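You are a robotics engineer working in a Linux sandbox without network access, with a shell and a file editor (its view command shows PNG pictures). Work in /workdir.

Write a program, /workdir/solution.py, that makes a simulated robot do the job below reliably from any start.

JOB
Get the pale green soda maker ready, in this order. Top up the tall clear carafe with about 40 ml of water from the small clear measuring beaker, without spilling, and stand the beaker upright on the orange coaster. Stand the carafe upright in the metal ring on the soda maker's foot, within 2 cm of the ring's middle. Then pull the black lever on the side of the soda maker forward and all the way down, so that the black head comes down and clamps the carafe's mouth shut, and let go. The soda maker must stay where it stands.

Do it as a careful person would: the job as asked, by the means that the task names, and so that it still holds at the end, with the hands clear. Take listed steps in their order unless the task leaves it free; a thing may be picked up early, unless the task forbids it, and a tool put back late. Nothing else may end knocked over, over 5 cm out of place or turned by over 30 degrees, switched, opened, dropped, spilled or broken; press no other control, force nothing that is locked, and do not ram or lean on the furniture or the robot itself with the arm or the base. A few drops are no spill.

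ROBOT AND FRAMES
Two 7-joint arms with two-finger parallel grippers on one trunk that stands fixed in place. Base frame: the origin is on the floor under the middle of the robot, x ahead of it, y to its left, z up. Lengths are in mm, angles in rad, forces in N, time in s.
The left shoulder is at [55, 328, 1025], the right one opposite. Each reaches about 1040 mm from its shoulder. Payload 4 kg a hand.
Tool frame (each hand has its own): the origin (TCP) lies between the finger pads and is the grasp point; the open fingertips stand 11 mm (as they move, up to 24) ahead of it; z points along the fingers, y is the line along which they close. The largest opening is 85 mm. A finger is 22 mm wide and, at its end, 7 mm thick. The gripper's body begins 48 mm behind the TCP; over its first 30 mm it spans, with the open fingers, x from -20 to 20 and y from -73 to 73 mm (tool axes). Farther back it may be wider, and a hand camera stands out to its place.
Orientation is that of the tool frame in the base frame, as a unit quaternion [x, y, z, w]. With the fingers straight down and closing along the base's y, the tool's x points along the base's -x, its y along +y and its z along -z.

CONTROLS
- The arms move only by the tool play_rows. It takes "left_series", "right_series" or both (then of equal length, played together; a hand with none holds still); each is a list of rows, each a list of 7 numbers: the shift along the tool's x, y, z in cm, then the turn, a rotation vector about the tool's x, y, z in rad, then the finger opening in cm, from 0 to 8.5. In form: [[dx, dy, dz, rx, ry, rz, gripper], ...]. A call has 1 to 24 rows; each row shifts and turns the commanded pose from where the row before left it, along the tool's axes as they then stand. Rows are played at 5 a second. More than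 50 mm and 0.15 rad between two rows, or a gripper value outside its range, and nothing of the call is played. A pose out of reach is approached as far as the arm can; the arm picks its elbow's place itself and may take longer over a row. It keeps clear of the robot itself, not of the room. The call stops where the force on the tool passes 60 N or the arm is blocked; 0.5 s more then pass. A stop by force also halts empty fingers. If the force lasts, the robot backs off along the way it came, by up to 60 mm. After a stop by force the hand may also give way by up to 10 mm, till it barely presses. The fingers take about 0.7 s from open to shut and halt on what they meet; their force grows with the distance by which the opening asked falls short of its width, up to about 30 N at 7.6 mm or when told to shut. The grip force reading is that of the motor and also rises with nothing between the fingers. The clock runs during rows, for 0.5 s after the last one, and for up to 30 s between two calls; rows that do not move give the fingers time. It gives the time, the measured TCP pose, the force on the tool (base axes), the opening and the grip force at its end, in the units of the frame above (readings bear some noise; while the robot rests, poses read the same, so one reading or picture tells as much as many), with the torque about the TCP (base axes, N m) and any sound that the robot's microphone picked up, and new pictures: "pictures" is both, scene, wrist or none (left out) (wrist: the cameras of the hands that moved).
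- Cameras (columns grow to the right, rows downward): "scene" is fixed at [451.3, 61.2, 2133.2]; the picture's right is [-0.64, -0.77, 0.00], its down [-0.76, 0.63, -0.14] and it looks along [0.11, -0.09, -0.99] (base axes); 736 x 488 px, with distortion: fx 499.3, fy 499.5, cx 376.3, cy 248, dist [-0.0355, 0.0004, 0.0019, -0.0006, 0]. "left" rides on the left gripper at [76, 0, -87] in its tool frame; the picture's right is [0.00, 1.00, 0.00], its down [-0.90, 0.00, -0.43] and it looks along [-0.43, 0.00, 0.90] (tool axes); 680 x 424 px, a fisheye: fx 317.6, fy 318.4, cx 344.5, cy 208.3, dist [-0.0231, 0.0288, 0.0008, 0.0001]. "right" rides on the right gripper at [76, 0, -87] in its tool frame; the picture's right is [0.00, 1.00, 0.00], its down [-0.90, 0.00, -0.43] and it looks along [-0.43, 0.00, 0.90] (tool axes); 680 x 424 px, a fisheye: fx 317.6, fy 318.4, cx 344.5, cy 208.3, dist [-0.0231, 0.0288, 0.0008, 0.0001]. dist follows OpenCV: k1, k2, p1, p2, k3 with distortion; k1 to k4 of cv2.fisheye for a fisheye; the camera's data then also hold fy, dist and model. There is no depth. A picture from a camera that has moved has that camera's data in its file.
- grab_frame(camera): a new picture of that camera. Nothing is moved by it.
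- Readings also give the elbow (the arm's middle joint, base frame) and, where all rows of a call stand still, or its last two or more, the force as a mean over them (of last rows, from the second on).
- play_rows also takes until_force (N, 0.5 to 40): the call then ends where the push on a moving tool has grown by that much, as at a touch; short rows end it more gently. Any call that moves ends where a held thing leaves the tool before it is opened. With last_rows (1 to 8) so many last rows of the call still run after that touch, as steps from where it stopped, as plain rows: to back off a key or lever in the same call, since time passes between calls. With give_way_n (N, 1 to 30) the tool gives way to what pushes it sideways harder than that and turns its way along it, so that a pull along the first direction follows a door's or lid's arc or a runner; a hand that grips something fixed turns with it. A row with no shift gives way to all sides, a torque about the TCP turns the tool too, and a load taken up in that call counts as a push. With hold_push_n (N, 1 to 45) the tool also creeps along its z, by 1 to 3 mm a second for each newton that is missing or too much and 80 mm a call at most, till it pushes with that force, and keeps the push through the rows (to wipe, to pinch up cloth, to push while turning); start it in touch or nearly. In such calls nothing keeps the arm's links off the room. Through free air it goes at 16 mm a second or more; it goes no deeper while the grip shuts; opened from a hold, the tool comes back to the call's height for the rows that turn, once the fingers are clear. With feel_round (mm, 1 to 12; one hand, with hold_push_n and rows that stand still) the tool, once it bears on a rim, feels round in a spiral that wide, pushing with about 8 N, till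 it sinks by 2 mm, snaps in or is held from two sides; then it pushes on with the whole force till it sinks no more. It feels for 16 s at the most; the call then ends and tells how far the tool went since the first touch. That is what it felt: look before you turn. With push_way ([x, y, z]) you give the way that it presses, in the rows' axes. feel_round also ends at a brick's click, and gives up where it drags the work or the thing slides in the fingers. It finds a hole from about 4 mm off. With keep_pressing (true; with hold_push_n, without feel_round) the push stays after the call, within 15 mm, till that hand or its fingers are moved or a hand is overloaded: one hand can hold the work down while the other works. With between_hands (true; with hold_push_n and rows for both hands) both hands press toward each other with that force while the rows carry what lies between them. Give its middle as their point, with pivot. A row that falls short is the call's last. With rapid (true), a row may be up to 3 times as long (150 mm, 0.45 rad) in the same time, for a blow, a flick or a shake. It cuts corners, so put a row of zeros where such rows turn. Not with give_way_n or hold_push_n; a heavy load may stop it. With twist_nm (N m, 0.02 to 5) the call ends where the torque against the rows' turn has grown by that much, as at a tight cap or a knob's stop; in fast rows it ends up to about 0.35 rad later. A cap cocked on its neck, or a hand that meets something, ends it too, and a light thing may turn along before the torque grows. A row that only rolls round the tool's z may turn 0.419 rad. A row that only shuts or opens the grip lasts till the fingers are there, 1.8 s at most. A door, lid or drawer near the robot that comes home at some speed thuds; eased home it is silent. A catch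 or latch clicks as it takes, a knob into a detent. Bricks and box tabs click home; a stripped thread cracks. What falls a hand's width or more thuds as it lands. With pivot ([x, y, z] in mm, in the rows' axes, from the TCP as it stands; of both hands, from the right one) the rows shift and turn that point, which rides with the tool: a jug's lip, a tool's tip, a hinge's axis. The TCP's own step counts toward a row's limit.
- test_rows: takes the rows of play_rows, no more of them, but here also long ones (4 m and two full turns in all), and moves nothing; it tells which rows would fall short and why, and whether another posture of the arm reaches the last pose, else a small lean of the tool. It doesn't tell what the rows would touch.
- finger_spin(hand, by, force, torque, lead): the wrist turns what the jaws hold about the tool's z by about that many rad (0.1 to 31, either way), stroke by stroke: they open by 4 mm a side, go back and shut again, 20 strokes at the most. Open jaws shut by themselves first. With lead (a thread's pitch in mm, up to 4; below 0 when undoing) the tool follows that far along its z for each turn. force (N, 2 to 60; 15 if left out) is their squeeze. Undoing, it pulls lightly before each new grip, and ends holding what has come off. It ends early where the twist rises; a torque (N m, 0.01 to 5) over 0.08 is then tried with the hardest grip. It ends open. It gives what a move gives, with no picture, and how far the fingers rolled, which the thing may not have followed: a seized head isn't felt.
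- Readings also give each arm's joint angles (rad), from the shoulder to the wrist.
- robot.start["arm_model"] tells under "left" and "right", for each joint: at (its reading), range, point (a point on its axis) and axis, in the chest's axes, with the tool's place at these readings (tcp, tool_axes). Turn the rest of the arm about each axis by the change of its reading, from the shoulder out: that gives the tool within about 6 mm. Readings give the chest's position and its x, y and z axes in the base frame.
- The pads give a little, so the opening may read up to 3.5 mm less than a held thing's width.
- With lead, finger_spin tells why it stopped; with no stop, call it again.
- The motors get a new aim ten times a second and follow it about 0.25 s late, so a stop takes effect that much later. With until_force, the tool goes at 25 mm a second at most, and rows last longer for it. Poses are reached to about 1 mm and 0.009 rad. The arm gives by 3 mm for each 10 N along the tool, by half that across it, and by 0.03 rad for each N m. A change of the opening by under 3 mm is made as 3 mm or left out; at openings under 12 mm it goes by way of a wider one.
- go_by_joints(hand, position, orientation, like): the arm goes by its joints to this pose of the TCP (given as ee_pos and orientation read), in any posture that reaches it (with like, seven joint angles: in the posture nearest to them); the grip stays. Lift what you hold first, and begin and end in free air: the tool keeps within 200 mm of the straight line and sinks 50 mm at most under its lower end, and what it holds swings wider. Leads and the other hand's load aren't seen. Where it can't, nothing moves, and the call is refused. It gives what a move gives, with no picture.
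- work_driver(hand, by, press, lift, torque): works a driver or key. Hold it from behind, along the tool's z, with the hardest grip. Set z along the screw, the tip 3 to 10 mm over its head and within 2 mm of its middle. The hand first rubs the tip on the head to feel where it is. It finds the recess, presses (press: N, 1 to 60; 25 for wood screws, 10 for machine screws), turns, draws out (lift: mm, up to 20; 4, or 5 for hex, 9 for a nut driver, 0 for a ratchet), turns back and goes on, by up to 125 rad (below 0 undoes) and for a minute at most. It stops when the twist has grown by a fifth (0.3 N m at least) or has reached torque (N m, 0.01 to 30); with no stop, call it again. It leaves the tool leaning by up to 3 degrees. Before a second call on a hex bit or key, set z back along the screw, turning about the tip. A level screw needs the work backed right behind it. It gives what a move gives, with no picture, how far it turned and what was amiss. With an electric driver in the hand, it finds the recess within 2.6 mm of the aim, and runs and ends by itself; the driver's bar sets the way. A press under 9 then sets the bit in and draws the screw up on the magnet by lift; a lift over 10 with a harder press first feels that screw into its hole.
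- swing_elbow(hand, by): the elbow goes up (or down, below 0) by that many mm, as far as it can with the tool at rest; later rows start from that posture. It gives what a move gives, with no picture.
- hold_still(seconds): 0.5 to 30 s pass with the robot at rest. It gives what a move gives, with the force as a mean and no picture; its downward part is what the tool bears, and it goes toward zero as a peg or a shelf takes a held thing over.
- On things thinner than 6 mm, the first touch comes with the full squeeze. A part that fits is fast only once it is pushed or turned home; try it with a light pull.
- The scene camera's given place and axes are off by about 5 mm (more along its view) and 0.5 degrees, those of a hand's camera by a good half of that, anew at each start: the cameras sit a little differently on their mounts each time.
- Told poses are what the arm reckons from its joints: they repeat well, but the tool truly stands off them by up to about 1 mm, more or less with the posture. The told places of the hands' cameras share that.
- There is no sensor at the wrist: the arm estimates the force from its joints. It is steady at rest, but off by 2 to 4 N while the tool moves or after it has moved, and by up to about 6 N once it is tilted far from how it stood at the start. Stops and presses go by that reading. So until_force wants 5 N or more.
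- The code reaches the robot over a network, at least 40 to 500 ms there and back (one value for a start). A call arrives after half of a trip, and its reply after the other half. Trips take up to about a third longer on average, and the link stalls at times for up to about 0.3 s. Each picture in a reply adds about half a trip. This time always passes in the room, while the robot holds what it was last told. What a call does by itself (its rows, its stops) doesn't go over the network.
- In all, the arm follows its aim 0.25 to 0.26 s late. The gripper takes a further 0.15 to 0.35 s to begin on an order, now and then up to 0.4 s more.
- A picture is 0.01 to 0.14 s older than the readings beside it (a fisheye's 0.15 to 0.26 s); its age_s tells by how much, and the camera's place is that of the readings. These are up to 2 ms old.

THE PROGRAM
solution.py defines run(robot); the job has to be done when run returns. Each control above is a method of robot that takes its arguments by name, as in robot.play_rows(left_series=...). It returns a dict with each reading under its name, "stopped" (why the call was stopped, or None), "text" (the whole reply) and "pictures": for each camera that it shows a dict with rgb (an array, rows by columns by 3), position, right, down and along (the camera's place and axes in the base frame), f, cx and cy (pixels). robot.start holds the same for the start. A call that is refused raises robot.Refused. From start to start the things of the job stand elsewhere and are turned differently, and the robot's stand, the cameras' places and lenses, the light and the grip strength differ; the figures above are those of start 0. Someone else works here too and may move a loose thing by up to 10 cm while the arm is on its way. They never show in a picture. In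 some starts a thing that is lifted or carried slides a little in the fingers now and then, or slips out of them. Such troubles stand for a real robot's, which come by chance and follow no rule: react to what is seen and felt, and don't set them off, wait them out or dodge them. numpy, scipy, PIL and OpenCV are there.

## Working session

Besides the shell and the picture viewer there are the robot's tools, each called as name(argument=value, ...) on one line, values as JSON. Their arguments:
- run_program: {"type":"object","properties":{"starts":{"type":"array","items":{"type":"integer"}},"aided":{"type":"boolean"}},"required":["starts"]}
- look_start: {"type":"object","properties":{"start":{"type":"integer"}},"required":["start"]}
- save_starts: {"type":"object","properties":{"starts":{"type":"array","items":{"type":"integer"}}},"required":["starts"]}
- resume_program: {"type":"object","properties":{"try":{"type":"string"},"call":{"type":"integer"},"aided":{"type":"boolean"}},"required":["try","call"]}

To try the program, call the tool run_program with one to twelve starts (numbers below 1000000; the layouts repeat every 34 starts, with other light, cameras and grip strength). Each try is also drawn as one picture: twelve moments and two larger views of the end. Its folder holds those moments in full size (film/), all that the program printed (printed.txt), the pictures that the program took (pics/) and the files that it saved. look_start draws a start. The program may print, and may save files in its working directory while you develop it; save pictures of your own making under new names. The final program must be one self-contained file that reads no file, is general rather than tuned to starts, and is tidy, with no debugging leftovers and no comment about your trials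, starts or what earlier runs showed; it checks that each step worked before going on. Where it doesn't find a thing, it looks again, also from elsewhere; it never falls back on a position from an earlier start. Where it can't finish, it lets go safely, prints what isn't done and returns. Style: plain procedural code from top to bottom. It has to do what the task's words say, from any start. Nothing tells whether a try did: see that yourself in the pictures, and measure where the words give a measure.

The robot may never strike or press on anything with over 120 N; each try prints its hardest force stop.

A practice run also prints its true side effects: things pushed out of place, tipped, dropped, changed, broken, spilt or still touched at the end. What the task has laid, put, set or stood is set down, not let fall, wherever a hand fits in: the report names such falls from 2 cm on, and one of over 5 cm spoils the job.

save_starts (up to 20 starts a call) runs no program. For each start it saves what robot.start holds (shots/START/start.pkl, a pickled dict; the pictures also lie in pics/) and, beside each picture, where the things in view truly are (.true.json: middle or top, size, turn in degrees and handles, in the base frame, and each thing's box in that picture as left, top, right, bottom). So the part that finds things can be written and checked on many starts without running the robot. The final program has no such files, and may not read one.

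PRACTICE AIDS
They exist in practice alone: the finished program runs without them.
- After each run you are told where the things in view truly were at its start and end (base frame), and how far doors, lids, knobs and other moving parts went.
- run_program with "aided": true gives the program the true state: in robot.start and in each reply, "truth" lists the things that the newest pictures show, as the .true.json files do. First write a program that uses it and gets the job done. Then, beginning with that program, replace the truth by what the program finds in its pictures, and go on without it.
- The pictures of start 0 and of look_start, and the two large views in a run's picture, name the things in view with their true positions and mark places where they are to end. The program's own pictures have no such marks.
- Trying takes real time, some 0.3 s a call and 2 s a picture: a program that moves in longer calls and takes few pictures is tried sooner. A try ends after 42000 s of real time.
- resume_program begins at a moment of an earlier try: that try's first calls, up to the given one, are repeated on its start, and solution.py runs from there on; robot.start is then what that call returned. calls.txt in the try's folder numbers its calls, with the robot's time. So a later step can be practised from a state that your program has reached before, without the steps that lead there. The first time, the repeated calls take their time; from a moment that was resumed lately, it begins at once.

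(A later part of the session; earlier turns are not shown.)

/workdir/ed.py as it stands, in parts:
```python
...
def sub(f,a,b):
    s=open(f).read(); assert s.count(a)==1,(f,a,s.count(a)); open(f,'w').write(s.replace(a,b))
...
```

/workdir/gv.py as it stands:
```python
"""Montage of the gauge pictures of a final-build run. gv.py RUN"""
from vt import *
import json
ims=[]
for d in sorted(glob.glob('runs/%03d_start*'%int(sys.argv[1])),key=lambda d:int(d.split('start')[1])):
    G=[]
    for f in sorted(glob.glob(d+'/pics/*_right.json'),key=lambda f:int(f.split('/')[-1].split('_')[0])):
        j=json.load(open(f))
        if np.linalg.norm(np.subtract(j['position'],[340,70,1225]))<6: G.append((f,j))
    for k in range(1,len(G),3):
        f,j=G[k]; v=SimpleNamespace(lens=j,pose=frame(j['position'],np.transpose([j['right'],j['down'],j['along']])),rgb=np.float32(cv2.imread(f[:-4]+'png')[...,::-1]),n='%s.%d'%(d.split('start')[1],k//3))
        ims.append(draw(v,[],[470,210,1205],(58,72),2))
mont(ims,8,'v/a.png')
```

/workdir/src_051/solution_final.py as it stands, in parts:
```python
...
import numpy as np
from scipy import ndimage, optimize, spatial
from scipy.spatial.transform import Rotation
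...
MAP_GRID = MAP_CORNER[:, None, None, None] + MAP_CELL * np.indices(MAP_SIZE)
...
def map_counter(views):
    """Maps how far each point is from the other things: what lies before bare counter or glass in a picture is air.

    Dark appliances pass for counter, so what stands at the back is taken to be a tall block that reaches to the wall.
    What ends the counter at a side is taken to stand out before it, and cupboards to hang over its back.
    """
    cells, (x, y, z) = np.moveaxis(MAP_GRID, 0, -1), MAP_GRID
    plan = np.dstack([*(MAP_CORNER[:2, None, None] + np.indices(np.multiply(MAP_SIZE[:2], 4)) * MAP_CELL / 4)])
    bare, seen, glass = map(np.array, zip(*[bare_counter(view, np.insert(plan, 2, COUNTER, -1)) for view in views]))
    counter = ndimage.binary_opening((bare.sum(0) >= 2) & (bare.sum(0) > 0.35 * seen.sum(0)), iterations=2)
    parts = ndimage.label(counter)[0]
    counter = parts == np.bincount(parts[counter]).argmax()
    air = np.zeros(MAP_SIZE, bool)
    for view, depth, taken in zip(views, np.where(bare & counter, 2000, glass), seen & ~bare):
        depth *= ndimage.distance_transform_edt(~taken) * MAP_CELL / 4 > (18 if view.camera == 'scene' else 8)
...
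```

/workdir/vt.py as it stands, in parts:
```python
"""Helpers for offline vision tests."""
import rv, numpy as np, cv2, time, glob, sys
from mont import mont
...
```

run_program(starts=[92,93,94,95,96,97])

```text
start 92: the program ran to its end; ended at 628 s after 260 calls; force stops 0; side effects: none; picture: runs/052_start92/film.png
truly, at the start (base frame, mm): small measuring beaker middle [537.0, 125.0, 945.0], turned -27.0 degrees; soda carafe middle [533.0, 26.0, 1007.0], turned 94.0 degrees; cork coaster middle [856.0, 120.0, 913.0], turned 1.0 degrees; soda maker stand top [705.0, -10.0, 926.0], turned -90.0 degrees; soda maker clamp lever middle [720.0, -64.0, 1268.0], turned to 0.1 degrees (shut 0.0, open 85.0); strawberry middle [500.0, -338.0, 929.0], turned -154.0 degrees; strawberry middle [531.0, -297.0, 929.0], turned 86.0 degrees; blue berry dish middle [530.0, -320.0, 921.0], turned 90.0 degrees; strawberry middle [554.0, -330.0, 930.0], turned -29.0 degrees; yellow pasta dish middle [565.0, 370.0, 936.0], turned 90.0 degrees; pasta maker start button middle [651.0, 325.0, 1123.0], slid to -0.0 (shut 0.0, open 3.0); pasta die ring middle [639.0, 370.0, 1035.0], turned to 60.0 degrees (shut 0.0, open 60.0); white milk pitcher middle [520.0, -100.0, 972.0], turned -90.0 degrees; blender speed dial middle [667.0, -320.0, 995.0], turned to 0.0 degrees (shut 0.0, open 120.0); blender jug middle [760.0, -345.0, 1163.0], turned -90.0 degrees; blender drive middle [760.0, -320.0, 1056.0], turned to 0.0 degrees (shut 0.0, open 180.0)
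truly, at the end (base frame, mm): small measuring beaker middle [877.0, 118.0, 951.0], turned 172.0 degrees; soda carafe middle [704.0, -9.0, 1023.0], turned 77.0 degrees; cork coaster middle [856.0, 120.0, 913.0], turned 1.0 degrees; soda maker clamp lever middle [682.0, -64.0, 1235.0], turned to 85.0 degrees (shut 0.0, open 85.0); pasta maker start button middle [651.0, 325.0, 1123.0], slid to -0.0 (shut 0.0, open 3.0); white milk pitcher middle [520.0, -100.0, 972.0], turned -90.0 degrees; pasta die ring middle [639.0, 370.0, 1035.0], turned to 60.0 degrees (shut 0.0, open 60.0); strawberry middle [531.0, -297.0, 929.0], turned 86.0 degrees; strawberry middle [500.0, -338.0, 929.0], turned -154.0 degrees; yellow pasta dish middle [565.0, 370.0, 936.0], turned 90.0 degrees; blue berry dish middle [530.0, -320.0, 921.0], turned 90.0 degrees; strawberry middle [554.0, -330.0, 930.0], turned -29.0 degrees; blender speed dial middle [667.0, -320.0, 995.0], turned to 0.0 degrees (shut 0.0, open 120.0); blender lid middle [760.0, -320.0, 1272.0], turned -90.0 degrees; blender jug middle [760.0, -345.0, 1163.0], turned -90.0 degrees; soda maker head middle [704.0, -10.0, 1130.0], slid to 51.9 (shut 0.0, open 53.0)
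truly, parts that move: soda maker clamp lever turns from 0 (shut) to 85 (open) degrees: 0.1 at the start, 0.1 to 85 on the way, 85 at the end; pasta maker start button slides from 0 (shut) to 3 (open) mm: -0 at the start, -0 to -0 on the way, -0 at the end; pasta die ring turns from 0 (shut) to 60 (open) degrees: 60 at the start, 60 to 60 on the way, 60 at the end; blender speed dial turns from 0 (shut) to 120 (open) degrees: 0 at the start, 0 to 0 on the way, 0 at the end; blender drive turns from 0 (shut) to 180 (open) degrees: 0 at the start, 0 to 0 on the way, 0 at the end; soda maker head slides from 0 (shut) to 53 (open) mm: 0.2 at the start, 0.2 to 51.9 on the way, 51.9 at the end; soda maker gas button slides from 0 (shut) to 8 (open) mm: -0 at the start, -0 to -0 on the way, -0 at the end; pasta maker lid turns from 0 (shut) to 98 (open) degrees: -0 at the start, -0 to -0 on the way, -0 at the end
Done: about 41 ml added, beaker on the coaster, carafe clamped in the ring.

start 93: the program ran to its end; ended at 482 s after 209 calls; force stops 0; side effects: none; picture: runs/052_start93/film.png
truly, at the start (base frame, mm): small measuring beaker middle [518.0, 166.0, 945.0], turned 79.0 degrees; soda carafe middle [517.0, 30.0, 1007.0], turned -164.0 degrees; cork coaster middle [694.0, 96.0, 913.0], turned 65.0 degrees; soda maker stand top [755.0, -60.0, 926.0], turned -90.0 degrees; soda maker clamp lever middle [770.0, -114.0, 1268.0], turned to 0.1 degrees (shut 0.0, open 85.0); strawberry middle [550.0, -388.0, 929.0], turned -154.0 degrees; strawberry middle [581.0, -347.0, 929.0], turned 86.0 degrees; blue berry dish middle [580.0, -370.0, 921.0], turned 90.0 degrees; strawberry middle [604.0, -380.0, 930.0], turned -29.0 degrees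; white milk pitcher middle [570.0, -150.0, 972.0], turned -90.0 degrees; yellow pasta dish middle [615.0, 320.0, 936.0], turned 90.0 degrees; pasta die ring middle [689.0, 320.0, 1035.0], turned to 60.0 degrees (shut 0.0, open 60.0); pasta maker start button middle [701.0, 275.0, 1123.0], slid to -0.0 (shut 0.0, open 3.0); blender speed dial middle [717.0, -370.0, 995.0], turned to 0.0 degrees (shut 0.0, open 120.0); flour crock middle [610.0, 660.0, 965.0], turned -90.0 degrees; blender jug middle [810.0, -395.0, 1163.0], turned -90.0 degrees
truly, at the end (base frame, mm): small measuring beaker middle [714.0, 97.0, 951.0], turned 180.0 degrees; soda carafe middle [752.0, -62.0, 1023.0], turned 180.0 degrees; cork coaster middle [694.0, 96.0, 913.0], turned 65.0 degrees; soda maker clamp lever middle [731.0, -115.0, 1235.0], turned to 85.0 degrees (shut 0.0, open 85.0); pasta maker start button middle [701.0, 275.0, 1123.0], slid to -0.0 (shut 0.0, open 3.0); white milk pitcher middle [570.0, -150.0, 972.0], turned -90.0 degrees; pasta die ring middle [689.0, 320.0, 1035.0], turned to 60.0 degrees (shut 0.0, open 60.0); yellow pasta dish middle [615.0, 320.0, 936.0], turned 90.0 degrees; strawberry middle [581.0, -347.0, 929.0], turned 86.0 degrees; strawberry middle [550.0, -388.0, 929.0], turned -154.0 degrees; blue berry dish middle [580.0, -370.0, 921.0], turned 90.0 degrees; strawberry middle [604.0, -380.0, 930.0], turned -29.0 degrees; soda maker head middle [753.0, -61.0, 1130.0], slid to 51.9 (shut 0.0, open 53.0); soda maker gas button middle [778.0, -61.0, 1274.0], slid to -0.0 (shut 0.0, open 8.0); blender speed dial middle [717.0, -370.0, 995.0], turned to 0.0 degrees (shut 0.0, open 120.0); blender lid middle [810.0, -370.0, 1272.0], turned -90.0 degrees
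truly, parts that move: soda maker clamp lever turns from 0 (shut) to 85 (open) degrees: 0.1 at the start, 0.1 to 85 on the way, 85 at the end; pasta die ring turns from 0 (shut) to 60 (open) degrees: 60 at the start, 60 to 60 on the way, 60 at the end; pasta maker start button slides from 0 (shut) to 3 (open) mm: -0 at the start, -0 to -0 on the way, -0 at the end; blender speed dial turns from 0 (shut) to 120 (open) degrees: 0 at the start, 0 to 0 on the way, 0 at the end; soda maker head slides from 0 (shut) to 53 (open) mm: 0.2 at the start, 0.2 to 51.9 on the way, 51.9 at the end; soda maker gas button slides from 0 (shut) to 8 (open) mm: -0 at the start, -0 to -0 on the way, -0 at the end; pasta maker lid turns from 0 (shut) to 98 (open) degrees: -0 at the start, -0 to -0 on the way, -0 at the end; cutlery top drawer slides from 0 (shut) to 445 (open) mm: 0 at the start, 0 to 0 on the way, 0 at the end
Done: about 41 ml added, beaker on the coaster, carafe clamped in the ring.

start 94: the program ran to its end; ended at 487 s after 234 calls; force stops 0; side effects: none; picture: runs/052_start94/film.png
truly, at the start (base frame, mm): small measuring beaker middle [533.0, 164.0, 945.0], turned 67.0 degrees; soda carafe middle [554.0, -23.0, 1007.0], turned 177.0 degrees; cork coaster middle [700.0, 136.0, 913.0], turned -134.0 degrees; soda maker stand top [705.0, -60.0, 926.0], turned -90.0 degrees; soda maker clamp lever middle [720.0, -114.0, 1268.0], turned to 0.1 degrees (shut 0.0, open 85.0); strawberry middle [500.0, -388.0, 929.0], turned -154.0 degrees; strawberry middle [531.0, -347.0, 929.0], turned 86.0 degrees; blue berry dish middle [530.0, -370.0, 921.0], turned 90.0 degrees; strawberry middle [554.0, -380.0, 930.0], turned -29.0 degrees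; yellow pasta dish middle [565.0, 320.0, 936.0], turned 90.0 degrees; white milk pitcher middle [520.0, -150.0, 972.0], turned -90.0 degrees; pasta die ring middle [639.0, 320.0, 1035.0], turned to 60.0 degrees (shut 0.0, open 60.0); pasta maker start button middle [651.0, 275.0, 1123.0], slid to -0.0 (shut 0.0, open 3.0); blender speed dial middle [667.0, -370.0, 995.0], turned to 0.0 degrees (shut 0.0, open 120.0); blender jug middle [760.0, -395.0, 1163.0], turned -90.0 degrees; blender lid middle [760.0, -370.0, 1272.0], turned -90.0 degrees
truly, at the end (base frame, mm): small measuring beaker middle [723.0, 129.0, 951.0], turned -171.0 degrees; soda carafe middle [703.0, -60.0, 1023.0], turned 161.0 degrees; cork coaster middle [700.0, 136.0, 913.0], turned -134.0 degrees; soda maker clamp lever middle [682.0, -114.0, 1235.0], turned to 85.0 degrees (shut 0.0, open 85.0); pasta maker start button middle [651.0, 275.0, 1123.0], slid to -0.0 (shut 0.0, open 3.0); white milk pitcher middle [520.0, -150.0, 972.0], turned -90.0 degrees; pasta die ring middle [639.0, 320.0, 1035.0], turned to 60.0 degrees (shut 0.0, open 60.0); yellow pasta dish middle [565.0, 320.0, 936.0], turned 90.0 degrees; strawberry middle [531.0, -347.0, 929.0], turned 86.0 degrees; strawberry middle [500.0, -388.0, 929.0], turned -154.0 degrees; soda maker head middle [704.0, -60.0, 1130.0], slid to 51.9 (shut 0.0, open 53.0); blue berry dish middle [530.0, -370.0, 921.0], turned 90.0 degrees; soda maker gas button middle [729.0, -60.0, 1274.0], slid to -0.0 (shut 0.0, open 8.0); strawberry middle [554.0, -380.0, 930.0], turned -29.0 degrees; blender speed dial middle [667.0, -370.0, 995.0], turned to 0.0 degrees (shut 0.0, open 120.0); blender lid middle [760.0, -370.0, 1272.0], turned -90.0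 degrees
truly, parts that move: soda maker clamp lever turns from 0 (shut) to 85 (open) degrees: 0.1 at the start, 0.1 to 85 on the way, 85 at the end; pasta die ring turns from 0 (shut) to 60 (open) degrees: 60 at the start, 60 to 60 on the way, 60 at the end; pasta maker start button slides from 0 (shut) to 3 (open) mm: -0 at the start, -0 to -0 on the way, -0 at the end; blender speed dial turns from 0 (shut) to 120 (open) degrees: 0 at the start, 0 to 0 on the way, 0 at the end; soda maker head slides from 0 (shut) to 53 (open) mm: 0.2 at the start, 0.2 to 51.9 on the way, 51.9 at the end; soda maker gas button slides from 0 (shut) to 8 (open) mm: -0 at the start, -0 to -0 on the way, -0 at the end; pasta maker lid turns from 0 (shut) to 98 (open) degrees: -0 at the start, -0 to -0 on the way, -0 at the end; cutlery top drawer slides from 0 (shut) to 445 (open) mm: 0 at the start, 0 to 0 on the way, 0 at the end
Done: about 36 ml added, beaker on the coaster, carafe clamped in the ring.

start 95: the program ran to its end; ended at 603 s after 278 calls; force stops 0; side effects: none; picture: runs/052_start95/film.png
truly, at the start (base frame, mm): small measuring beaker middle [634.0, 124.0, 945.0], turned 155.0 degrees; soda carafe middle [527.0, 21.0, 1007.0], turned -103.0 degrees; cork coaster middle [853.0, 129.0, 913.0], turned -18.0 degrees; soda maker stand top [755.0, -60.0, 926.0], turned -90.0 degrees; soda maker clamp lever middle [770.0, -114.0, 1268.0], turned to 0.1 degrees (shut 0.0, open 85.0); strawberry middle [550.0, -388.0, 929.0], turned -154.0 degrees; strawberry middle [581.0, -347.0, 929.0], turned 86.0 degrees; blue berry dish middle [580.0, -370.0, 921.0], turned 90.0 degrees; strawberry middle [604.0, -380.0, 930.0], turned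 -29.0 degrees; white milk pitcher middle [570.0, -150.0, 972.0], turned -90.0 degrees; yellow pasta dish middle [615.0, 320.0, 936.0], turned 90.0 degrees; pasta die ring middle [689.0, 320.0, 1035.0], turned to 60.0 degrees (shut 0.0, open 60.0); pasta maker start button middle [701.0, 275.0, 1123.0], slid to -0.0 (shut 0.0, open 3.0); blender speed dial middle [717.0, -370.0, 995.0], turned to 0.0 degrees (shut 0.0, open 120.0); flour crock middle [610.0, 660.0, 965.0], turned -90.0 degrees; blender jug middle [810.0, -395.0, 1163.0], turned -90.0 degrees
truly, at the end (base frame, mm): small measuring beaker middle [872.0, 123.0, 951.0], turned -164.0 degrees; soda carafe middle [752.0, -59.0, 1023.0], turned -109.0 degrees; cork coaster middle [853.0, 129.0, 913.0], turned -19.0 degrees; soda maker clamp lever middle [733.0, -113.0, 1235.0], turned to 85.0 degrees (shut 0.0, open 85.0); pasta maker start button middle [701.0, 275.0, 1123.0], slid to -0.0 (shut 0.0, open 3.0); white milk pitcher middle [570.0, -150.0, 972.0], turned -90.0 degrees; pasta die ring middle [689.0, 320.0, 1035.0], turned to 60.0 degrees (shut 0.0, open 60.0); yellow pasta dish middle [615.0, 320.0, 936.0], turned 90.0 degrees; strawberry middle [581.0, -347.0, 929.0], turned 86.0 degrees; strawberry middle [550.0, -388.0, 929.0], turned -154.0 degrees; blue berry dish middle [580.0, -370.0, 921.0], turned 90.0 degrees; strawberry middle [604.0, -380.0, 930.0], turned -29.0 degrees; soda maker head middle [754.0, -59.0, 1130.0], slid to 51.9 (shut 0.0, open 53.0); soda maker gas button middle [779.0, -59.0, 1274.0], slid to -0.0 (shut 0.0, open 8.0); blender speed dial middle [717.0, -370.0, 995.0], turned to 0.0 degrees (shut 0.0, open 120.0); blender lid middle [810.0, -370.0, 1272.0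], turned -90.0 degrees
truly, parts that move: soda maker clamp lever turns from 0 (shut) to 85 (open) degrees: 0.1 at the start, 0.1 to 85 on the way, 85 at the end; pasta die ring turns from 0 (shut) to 60 (open) degrees: 60 at the start, 60 to 60 on the way, 60 at the end; pasta maker start button slides from 0 (shut) to 3 (open) mm: -0 at the start, -0 to -0 on the way, -0 at the end; blender speed dial turns from 0 (shut) to 120 (open) degrees: 0 at the start, 0 to 0 on the way, 0 at the end; soda maker head slides from 0 (shut) to 53 (open) mm: 0.2 at the start, 0.2 to 51.9 on the way, 51.9 at the end; soda maker gas button slides from 0 (shut) to 8 (open) mm: -0 at the start, -0 to -0 on the way, -0 at the end; pasta maker lid turns from 0 (shut) to 98 (open) degrees: -0 at the start, -0 to -0 on the way, -0 at the end; cutlery top drawer slides from 0 (shut) to 445 (open) mm: 0 at the start, 0 to 0 on the way, 0 at the end
Looking again, because the carafe slipped out of the fingers
Done: about 41 ml added, beaker on the coaster, carafe clamped in the ring.

start 96: the program ran to its end; ended at 473 s after 245 calls; force stops 0; side effects: none; picture: runs/052_start96/film.png
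truly, at the start (base frame, mm): small measuring beaker middle [601.0, 114.0, 945.0], turned 73.0 degrees; soda carafe middle [511.0, -20.0, 1007.0], turned 83.0 degrees; cork coaster middle [810.0, 33.0, 913.0], turned 86.0 degrees; soda maker stand top [755.0, -110.0, 926.0], turned -90.0 degrees; soda maker clamp lever middle [770.0, -164.0, 1268.0], turned to 0.1 degrees (shut 0.0, open 85.0); white milk pitcher middle [570.0, -200.0, 972.0], turned -90.0 degrees; strawberry middle [550.0, -438.0, 929.0], turned -154.0 degrees; strawberry middle [581.0, -397.0, 929.0], turned 86.0 degrees; blue berry dish middle [580.0, -420.0, 921.0], turned 90.0 degrees; yellow pasta dish middle [615.0, 270.0, 936.0], turned 90.0 degrees; strawberry middle [604.0, -430.0, 930.0], turned -29.0 degrees; pasta die ring middle [689.0, 270.0, 1035.0], turned to 60.0 degrees (shut 0.0, open 60.0); pasta maker start button middle [701.0, 225.0, 1123.0], slid to -0.0 (shut 0.0, open 3.0); blender speed dial middle [717.0, -420.0, 995.0], turned to 0.0 degrees (shut 0.0, open 120.0); flour crock middle [610.0, 610.0, 965.0], turned -90.0 degrees; soda maker head middle [755.0, -110.0, 1182.0], slid to 0.2 (shut 0.0, open 53.0)
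truly, at the end (base frame, mm): small measuring beaker middle [827.0, 43.0, 951.0], turned -151.0 degrees; soda carafe middle [754.0, -109.0, 1023.0], turned 68.0 degrees; cork coaster middle [810.0, 33.0, 913.0], turned 86.0 degrees; soda maker clamp lever middle [732.0, -163.0, 1235.0], turned to 85.0 degrees (shut 0.0, open 85.0); white milk pitcher middle [570.0, -200.0, 972.0], turned -90.0 degrees; pasta maker start button middle [701.0, 225.0, 1123.0], slid to -0.0 (shut 0.0, open 3.0); pasta die ring middle [689.0, 270.0, 1035.0], turned to 60.0 degrees (shut 0.0, open 60.0); yellow pasta dish middle [615.0, 270.0, 936.0], turned 90.0 degrees; soda maker head middle [753.0, -109.0, 1130.0], slid to 51.9 (shut 0.0, open 53.0); strawberry middle [581.0, -397.0, 929.0], turned 86.0 degrees; soda maker gas button middle [778.0, -110.0, 1274.0], slid to -0.0 (shut 0.0, open 8.0); strawberry middle [550.0, -438.0, 929.0], turned -154.0 degrees; blue berry dish middle [580.0, -420.0, 921.0], turned 90.0 degrees; strawberry middle [604.0, -430.0, 930.0], turned -29.0 degrees; blender speed dial middle [717.0, -420.0, 995.0], turned to 0.0 degrees (shut 0.0, open 120.0)
truly, parts that move: soda maker clamp lever turns from 0 (shut) to 85 (open) degrees: 0.1 at the start, 0.1 to 85 on the way, 85 at the end; pasta die ring turns from 0 (shut) to 60 (open) degrees: 60 at the start, 60 to 60 on the way, 60 at the end; pasta maker start button slides from 0 (shut) to 3 (open) mm: -0 at the start, -0 to -0 on the way, -0 at the end; blender speed dial turns from 0 (shut) to 120 (open) degrees: 0 at the start, 0 to 0 on the way, 0 at the end; soda maker head slides from 0 (shut) to 53 (open) mm: 0.2 at the start, 0.2 to 51.9 on the way, 51.9 at the end; soda maker gas button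 slides from 0 (shut) to 8 (open) mm: -0 at the start, -0 to -0 on the way, -0 at the end; pasta maker lid turns from 0 (shut) to 98 (open) degrees: -0 at the start, -0 to -0 on the way, -0 at the end; cutlery top drawer slides from 0 (shut) to 445 (open) mm: 0 at the start, 0 to 0 on the way, 0 at the end
Done: about 40 ml added, beaker on the coaster, carafe clamped in the ring.

start 97: the program ran to its end; ended at 461 s after 241 calls; force stops 0; side effects: none; picture: runs/052_start97/film.png
truly, at the start (base frame, mm): small measuring beaker middle [652.0, 164.0, 945.0], turned -1.0 degrees; soda carafe middle [597.0, 61.0, 1007.0], turned 81.0 degrees; cork coaster middle [838.0, 109.0, 913.0], turned -133.0 degrees; soda maker stand top [805.0, -60.0, 926.0], turned -90.0 degrees; soda maker clamp lever middle [820.0, -114.0, 1268.0], turned to 0.1 degrees (shut 0.0, open 85.0); strawberry middle [600.0, -388.0, 929.0], turned -154.0 degrees; strawberry middle [631.0, -347.0, 929.0], turned 86.0 degrees; blue berry dish middle [630.0, -370.0, 921.0], turned 90.0 degrees; white milk pitcher middle [620.0, -150.0, 972.0], turned -90.0 degrees; strawberry middle [654.0, -380.0, 930.0], turned -29.0 degrees; yellow pasta dish middle [665.0, 320.0, 936.0], turned 90.0 degrees; pasta die ring middle [739.0, 320.0, 1035.0], turned to 60.0 degrees (shut 0.0, open 60.0); pasta maker start button middle [751.0, 275.0, 1123.0], slid to -0.0 (shut 0.0, open 3.0); blender speed dial middle [767.0, -370.0, 995.0], turned to 0.0 degrees (shut 0.0, open 120.0)
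truly, at the end (base frame, mm): small measuring beaker middle [823.0, 118.0, 951.0], turned -30.0 degrees; soda carafe middle [806.0, -60.0, 1023.0], turned 68.0 degrees; cork coaster middle [838.0, 109.0, 913.0], turned -133.0 degrees; soda maker stand top [805.0, -60.0, 926.0], turned -90.0 degrees; soda maker clamp lever middle [784.0, -114.0, 1235.0], turned to 85.0 degrees (shut 0.0, open 85.0); white milk pitcher middle [620.0, -150.0, 972.0], turned -90.0 degrees; pasta maker start button middle [751.0, 275.0, 1123.0], slid to -0.0 (shut 0.0, open 3.0); pasta die ring middle [739.0, 320.0, 1035.0], turned to 60.0 degrees (shut 0.0, open 60.0); strawberry middle [600.0, -388.0, 929.0], turned -154.0 degrees; strawberry middle [631.0, -347.0, 929.0], turned 86.0 degrees; yellow pasta dish middle [665.0, 320.0, 936.0], turned 90.0 degrees; blue berry dish middle [630.0, -370.0, 921.0], turned 90.0 degrees; strawberry middle [654.0, -380.0, 930.0], turned -29.0 degrees
truly, parts that move: soda maker clamp lever turns from 0 (shut) to 85 (open) degrees: 0.1 at the start, 0.1 to 85 on the way, 85 at the end; pasta die ring turns from 0 (shut) to 60 (open) degrees: 60 at the start, 60 to 60 on the way, 60 at the end; pasta maker start button slides from 0 (shut) to 3 (open) mm: -0 at the start, -0 to -0 on the way, -0 at the end; blender speed dial turns from 0 (shut) to 120 (open) degrees: 0 at the start, 0 to 0 on the way, 0 at the end; soda maker head slides from 0 (shut) to 53 (open) mm: 0.2 at the start, 0.2 to 51.9 on the way, 51.9 at the end; soda maker gas button slides from 0 (shut) to 8 (open) mm: -0 at the start, -0 to -0 on the way, -0 at the end; pasta maker lid turns from 0 (shut) to 98 (open) degrees: -0 at the start, -0 to -0 on the way, -0 at the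 end; cutlery top drawer slides from 0 (shut) to 445 (open) mm: 0 at the start, 0 to 0 on the way, 0 at the end
Done: about 38 ml added, beaker on the coaster, carafe clamped in the ring.
```

```bash
cd /workdir; export OMP_NUM_THREADS=1 OPENBLAS_NUM_THREADS=1; python gv.py 52; cat runs/052_start95/printed.txt; python - <<'E'
import numpy as np
R={85:((777,144),-152,(758,135),(754,-10),(754,-11),(755,-10)),86:((702,165),7,(722,179),(703,-9),(703,-10),(705,-10)),87:((850,174),-178,(828,185),(800,-10),None,(805,-10)),88:((828,124),0,(848,121),(803,-60),(802,-61),(805,-60)),89:((787,78),-171,(767,87),(750,-110),(751,-109),(755,-110)),90:((850,168),-166,(832,174),(753,-8),(754,-10),(755,-10)),
92:((877,118),172,(856,120),(704,-9),(704,-10),(705,-10)),93:((714,97),180,(694,96),(752,-62),(753,-61),(755,-60)),94:((723,129),-171,(700,136),(703,-60),(704,-60),(705,-60)),95:((872,123),-164,(853,129),(752,-59),(754,-59),(755,-60)),96:((827,43),-151,(810,33),(754,-109),(753,-109),(755,-110)),97:((823,118),-30,(838,109),(806,-60),(805,-60),(805,-60))}
for s,(b,y,c,k,m,m0) in R.items():
    y=np.radians(y); body=np.array(b)+19.5*np.array([np.cos(y),np.sin(y)])
    print(s,'beaker off coaster middle %.0f'%np.hypot(*(body-c)),'carafe off ring',('%.1f'%np.hypot(*np.subtract(k,m)) if m else '<=%.0f'%np.hypot(*np.subtract(k,m0))),'maker shift',('%.1f'%np.hypot(*np.subtract(m,m0)) if m else 'lever x -4'))
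E
```

```text
Looking again, because the carafe slipped out of the fingers
Done: about 41 ml added, beaker on the coaster, carafe clamped in the ring.
85 beaker off coaster middle 2 carafe off ring 1.0 maker shift 1.4
86 beaker off coaster middle 12 carafe off ring 1.0 maker shift 2.0
87 beaker off coaster middle 12 carafe off ring <=5 maker shift lever x -4
88 beaker off coaster middle 3 carafe off ring 1.4 maker shift 3.2
89 beaker off coaster middle 12 carafe off ring 1.4 maker shift 4.1
90 beaker off coaster middle 11 carafe off ring 2.2 maker shift 1.0
92 beaker off coaster middle 2 carafe off ring 1.0 maker shift 1.0
93 beaker off coaster middle 1 carafe off ring 1.4 maker shift 2.2
94 beaker off coaster middle 11 carafe off ring 1.0 maker shift 1.0
95 beaker off coaster middle 11 carafe off ring 2.0 maker shift 1.4
96 beaker off coaster middle 1 carafe off ring 1.0 maker shift 2.2
97 beaker off coaster middle 2 carafe off ring 1.0 maker shift 0.0
```

View /workdir/runs/052_start95/film.png

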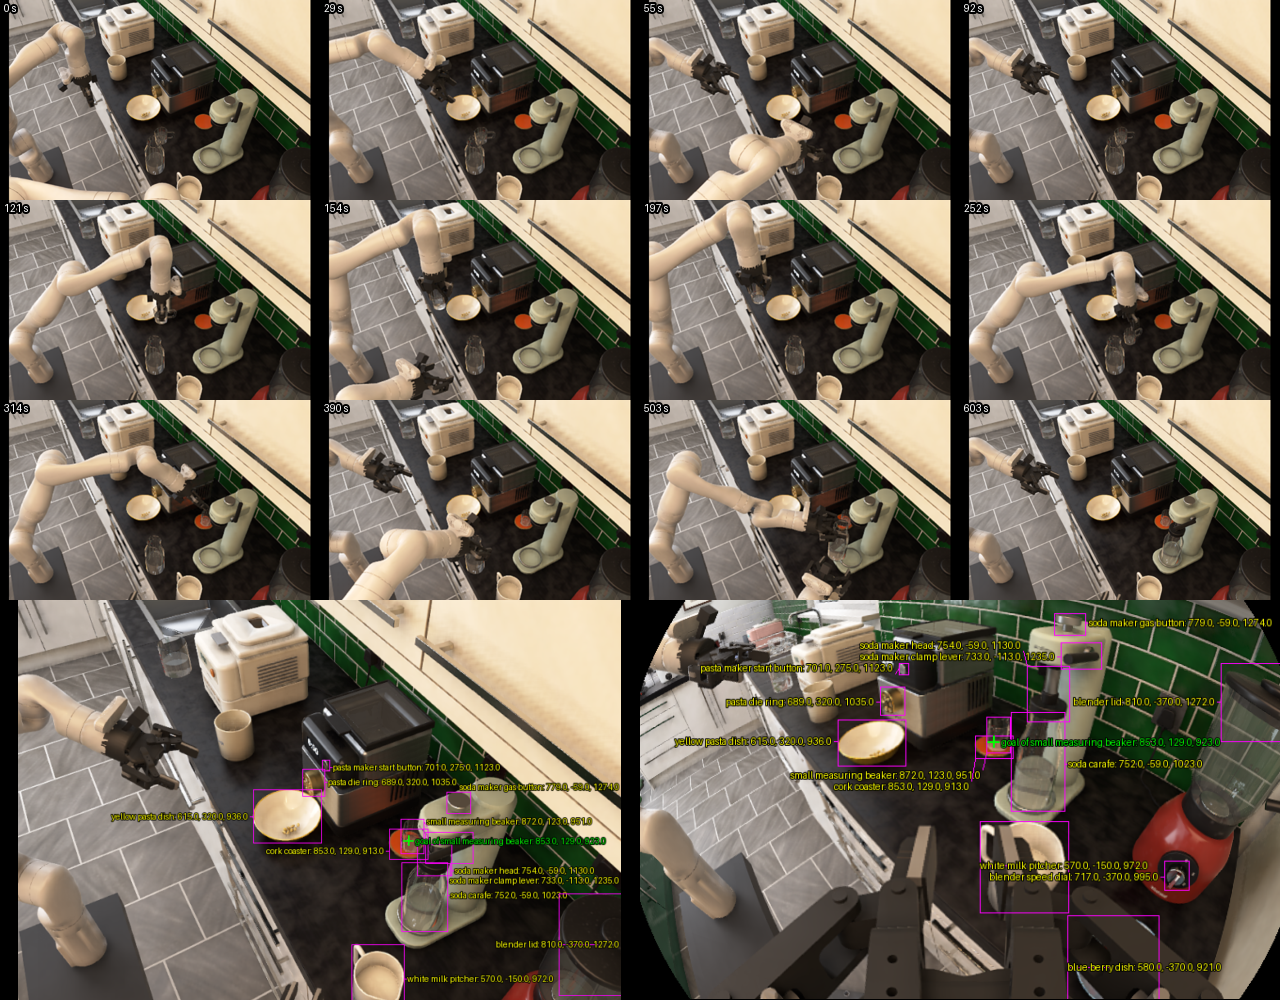

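View /workdir/v/a.png

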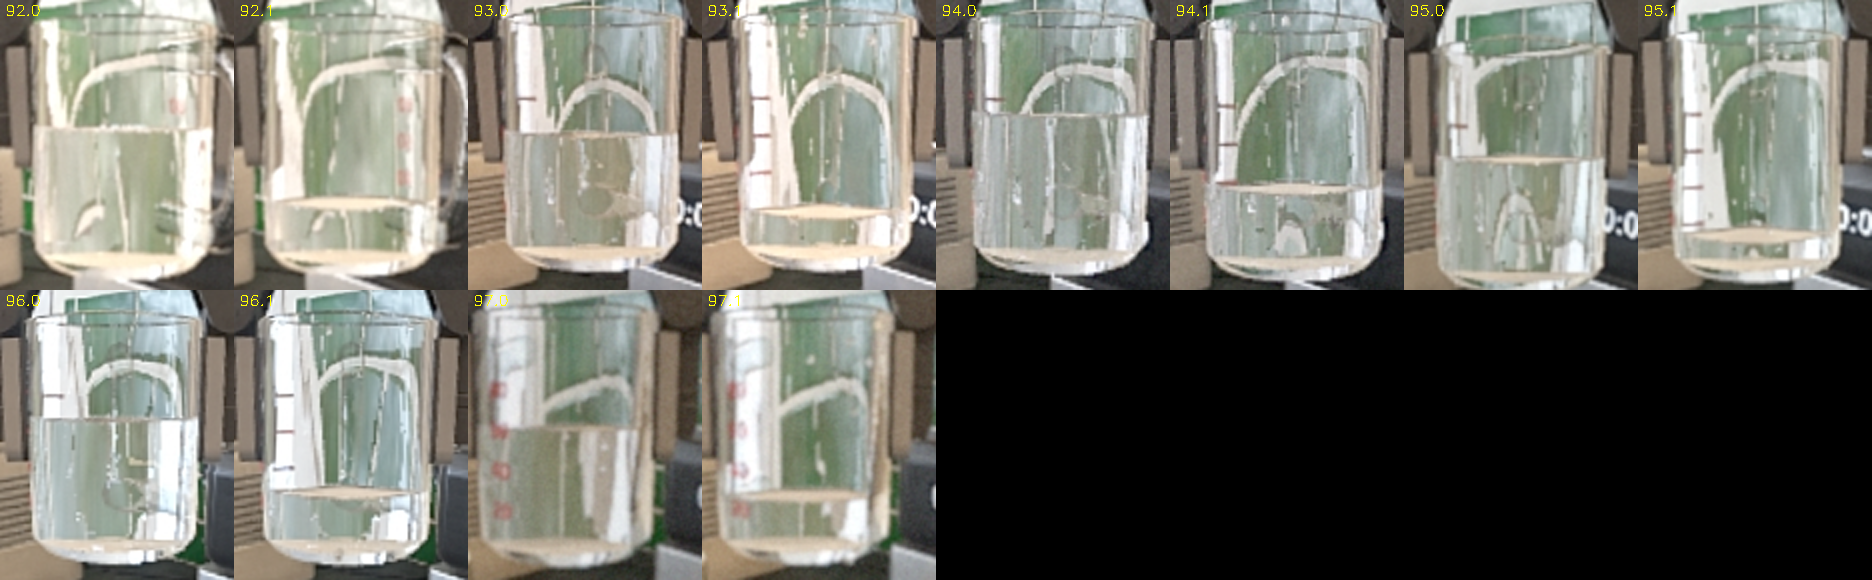

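```bash
cd /workdir && md5sum solution.py runs/051_start85/solution.py runs/052_start97/solution.py && wc -l solution.py && awk 'length>120' solution.py; grep -n -E "log\(|dbg|open\(|pickle|truth|imwrite|sleep" solution.py; echo "-- comments:"; grep -n "#" solution.py | grep -v -- "-----" | cut -c1-150; echo "-- unused names:"; python - <<'E'
import ast,re,collections
s=open('solution.py').read(); t=ast.parse(s)
loads=collections.Counter(n.id for n in ast.walk(t) if isinstance(n,ast.Name) and isinstance(n.ctx,ast.Load))
for n in t.body:
    names=[n.name] if isinstance(n,(ast.FunctionDef,ast.ClassDef)) else [x.id for x in ast.walk(n) if isinstance(x,ast.Name) and isinstance(x.ctx,ast.Store)] if isinstance(n,ast.Assign) else [a.asname or a.name for a in n.names] if isinstance(n,(ast.Import,ast.ImportFrom)) else []
    for k in names:
        if not loads[k] and k!='run': print('unused',k)
for f in ast.walk(t):
    if isinstance(f,ast.FunctionDef):
        st={x.id for x in ast.walk(f) if isinstance(x,ast.Name) and isinstance(x.ctx,ast.Store)}; ld={x.id for x in ast.walk(f) if isinstance(x,ast.Name) and isinstance(x.ctx,ast.Load)}
        if st-ld-{'_'}: print(f.name,st-ld-{'_'})
E
```

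```text
66a9979722ceaf829a496a9be48027bc  solution.py
66a9979722ceaf829a496a9be48027bc  runs/051_start85/solution.py
66a9979722ceaf829a496a9be48027bc  runs/052_start97/solution.py
1364 solution.py
-- comments:
18:# Shapes, each in its own frame on the counter. Cylinders are (x, y, radius, bottom, top).
19:# The beaker's x points to its spout; the soda maker's points from the ring to the column.
32:# Boxes of the hand behind its fingers, in the tool frame: x from, x to, half width, z from, z to.
45:# The height of the water that stays in the beaker, and the tilt in degrees that leaves it there.
471:# What looks the same from all round, and what shows how a thing is turned.
-- unused names:
unused optimize
map_counter {'y'}
```

```bash
cd /workdir && python - <<'E'
from ed import *
sub(p1,'from scipy import ndimage, optimize, spatial','from scipy import ndimage, spatial')
sub(p2,'cells, (x, y, z) = np.moveaxis(MAP_GRID, 0, -1), MAP_GRID','cells, (x, _, z) = np.moveaxis(MAP_GRID, 0, -1), MAP_GRID')
E
sed -i 's/^import rv, numpy as np, cv2, time, glob, sys$/import rv, numpy as np, cv2, time, glob, sys\nfrom scipy import optimize/' vt.py
./build.sh final && diff solution.py src_051/solution_final.py; grep -c optimize solution.py; mkdir -p src_053 && cp src/p[123]*.py src_053/ && cp solution.py src_053/solution_final.py && md5sum solution.py
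```

```text
9c9
< from scipy import ndimage, spatial
---
> from scipy import ndimage, optimize, spatial
767c767
<     cells, (x, _, z) = np.moveaxis(MAP_GRID, 0, -1), MAP_GRID
---
>     cells, (x, y, z) = np.moveaxis(MAP_GRID, 0, -1), MAP_GRID
0
797d00e986ed6abf9af60cf3bf4e91ab  solution.py
```

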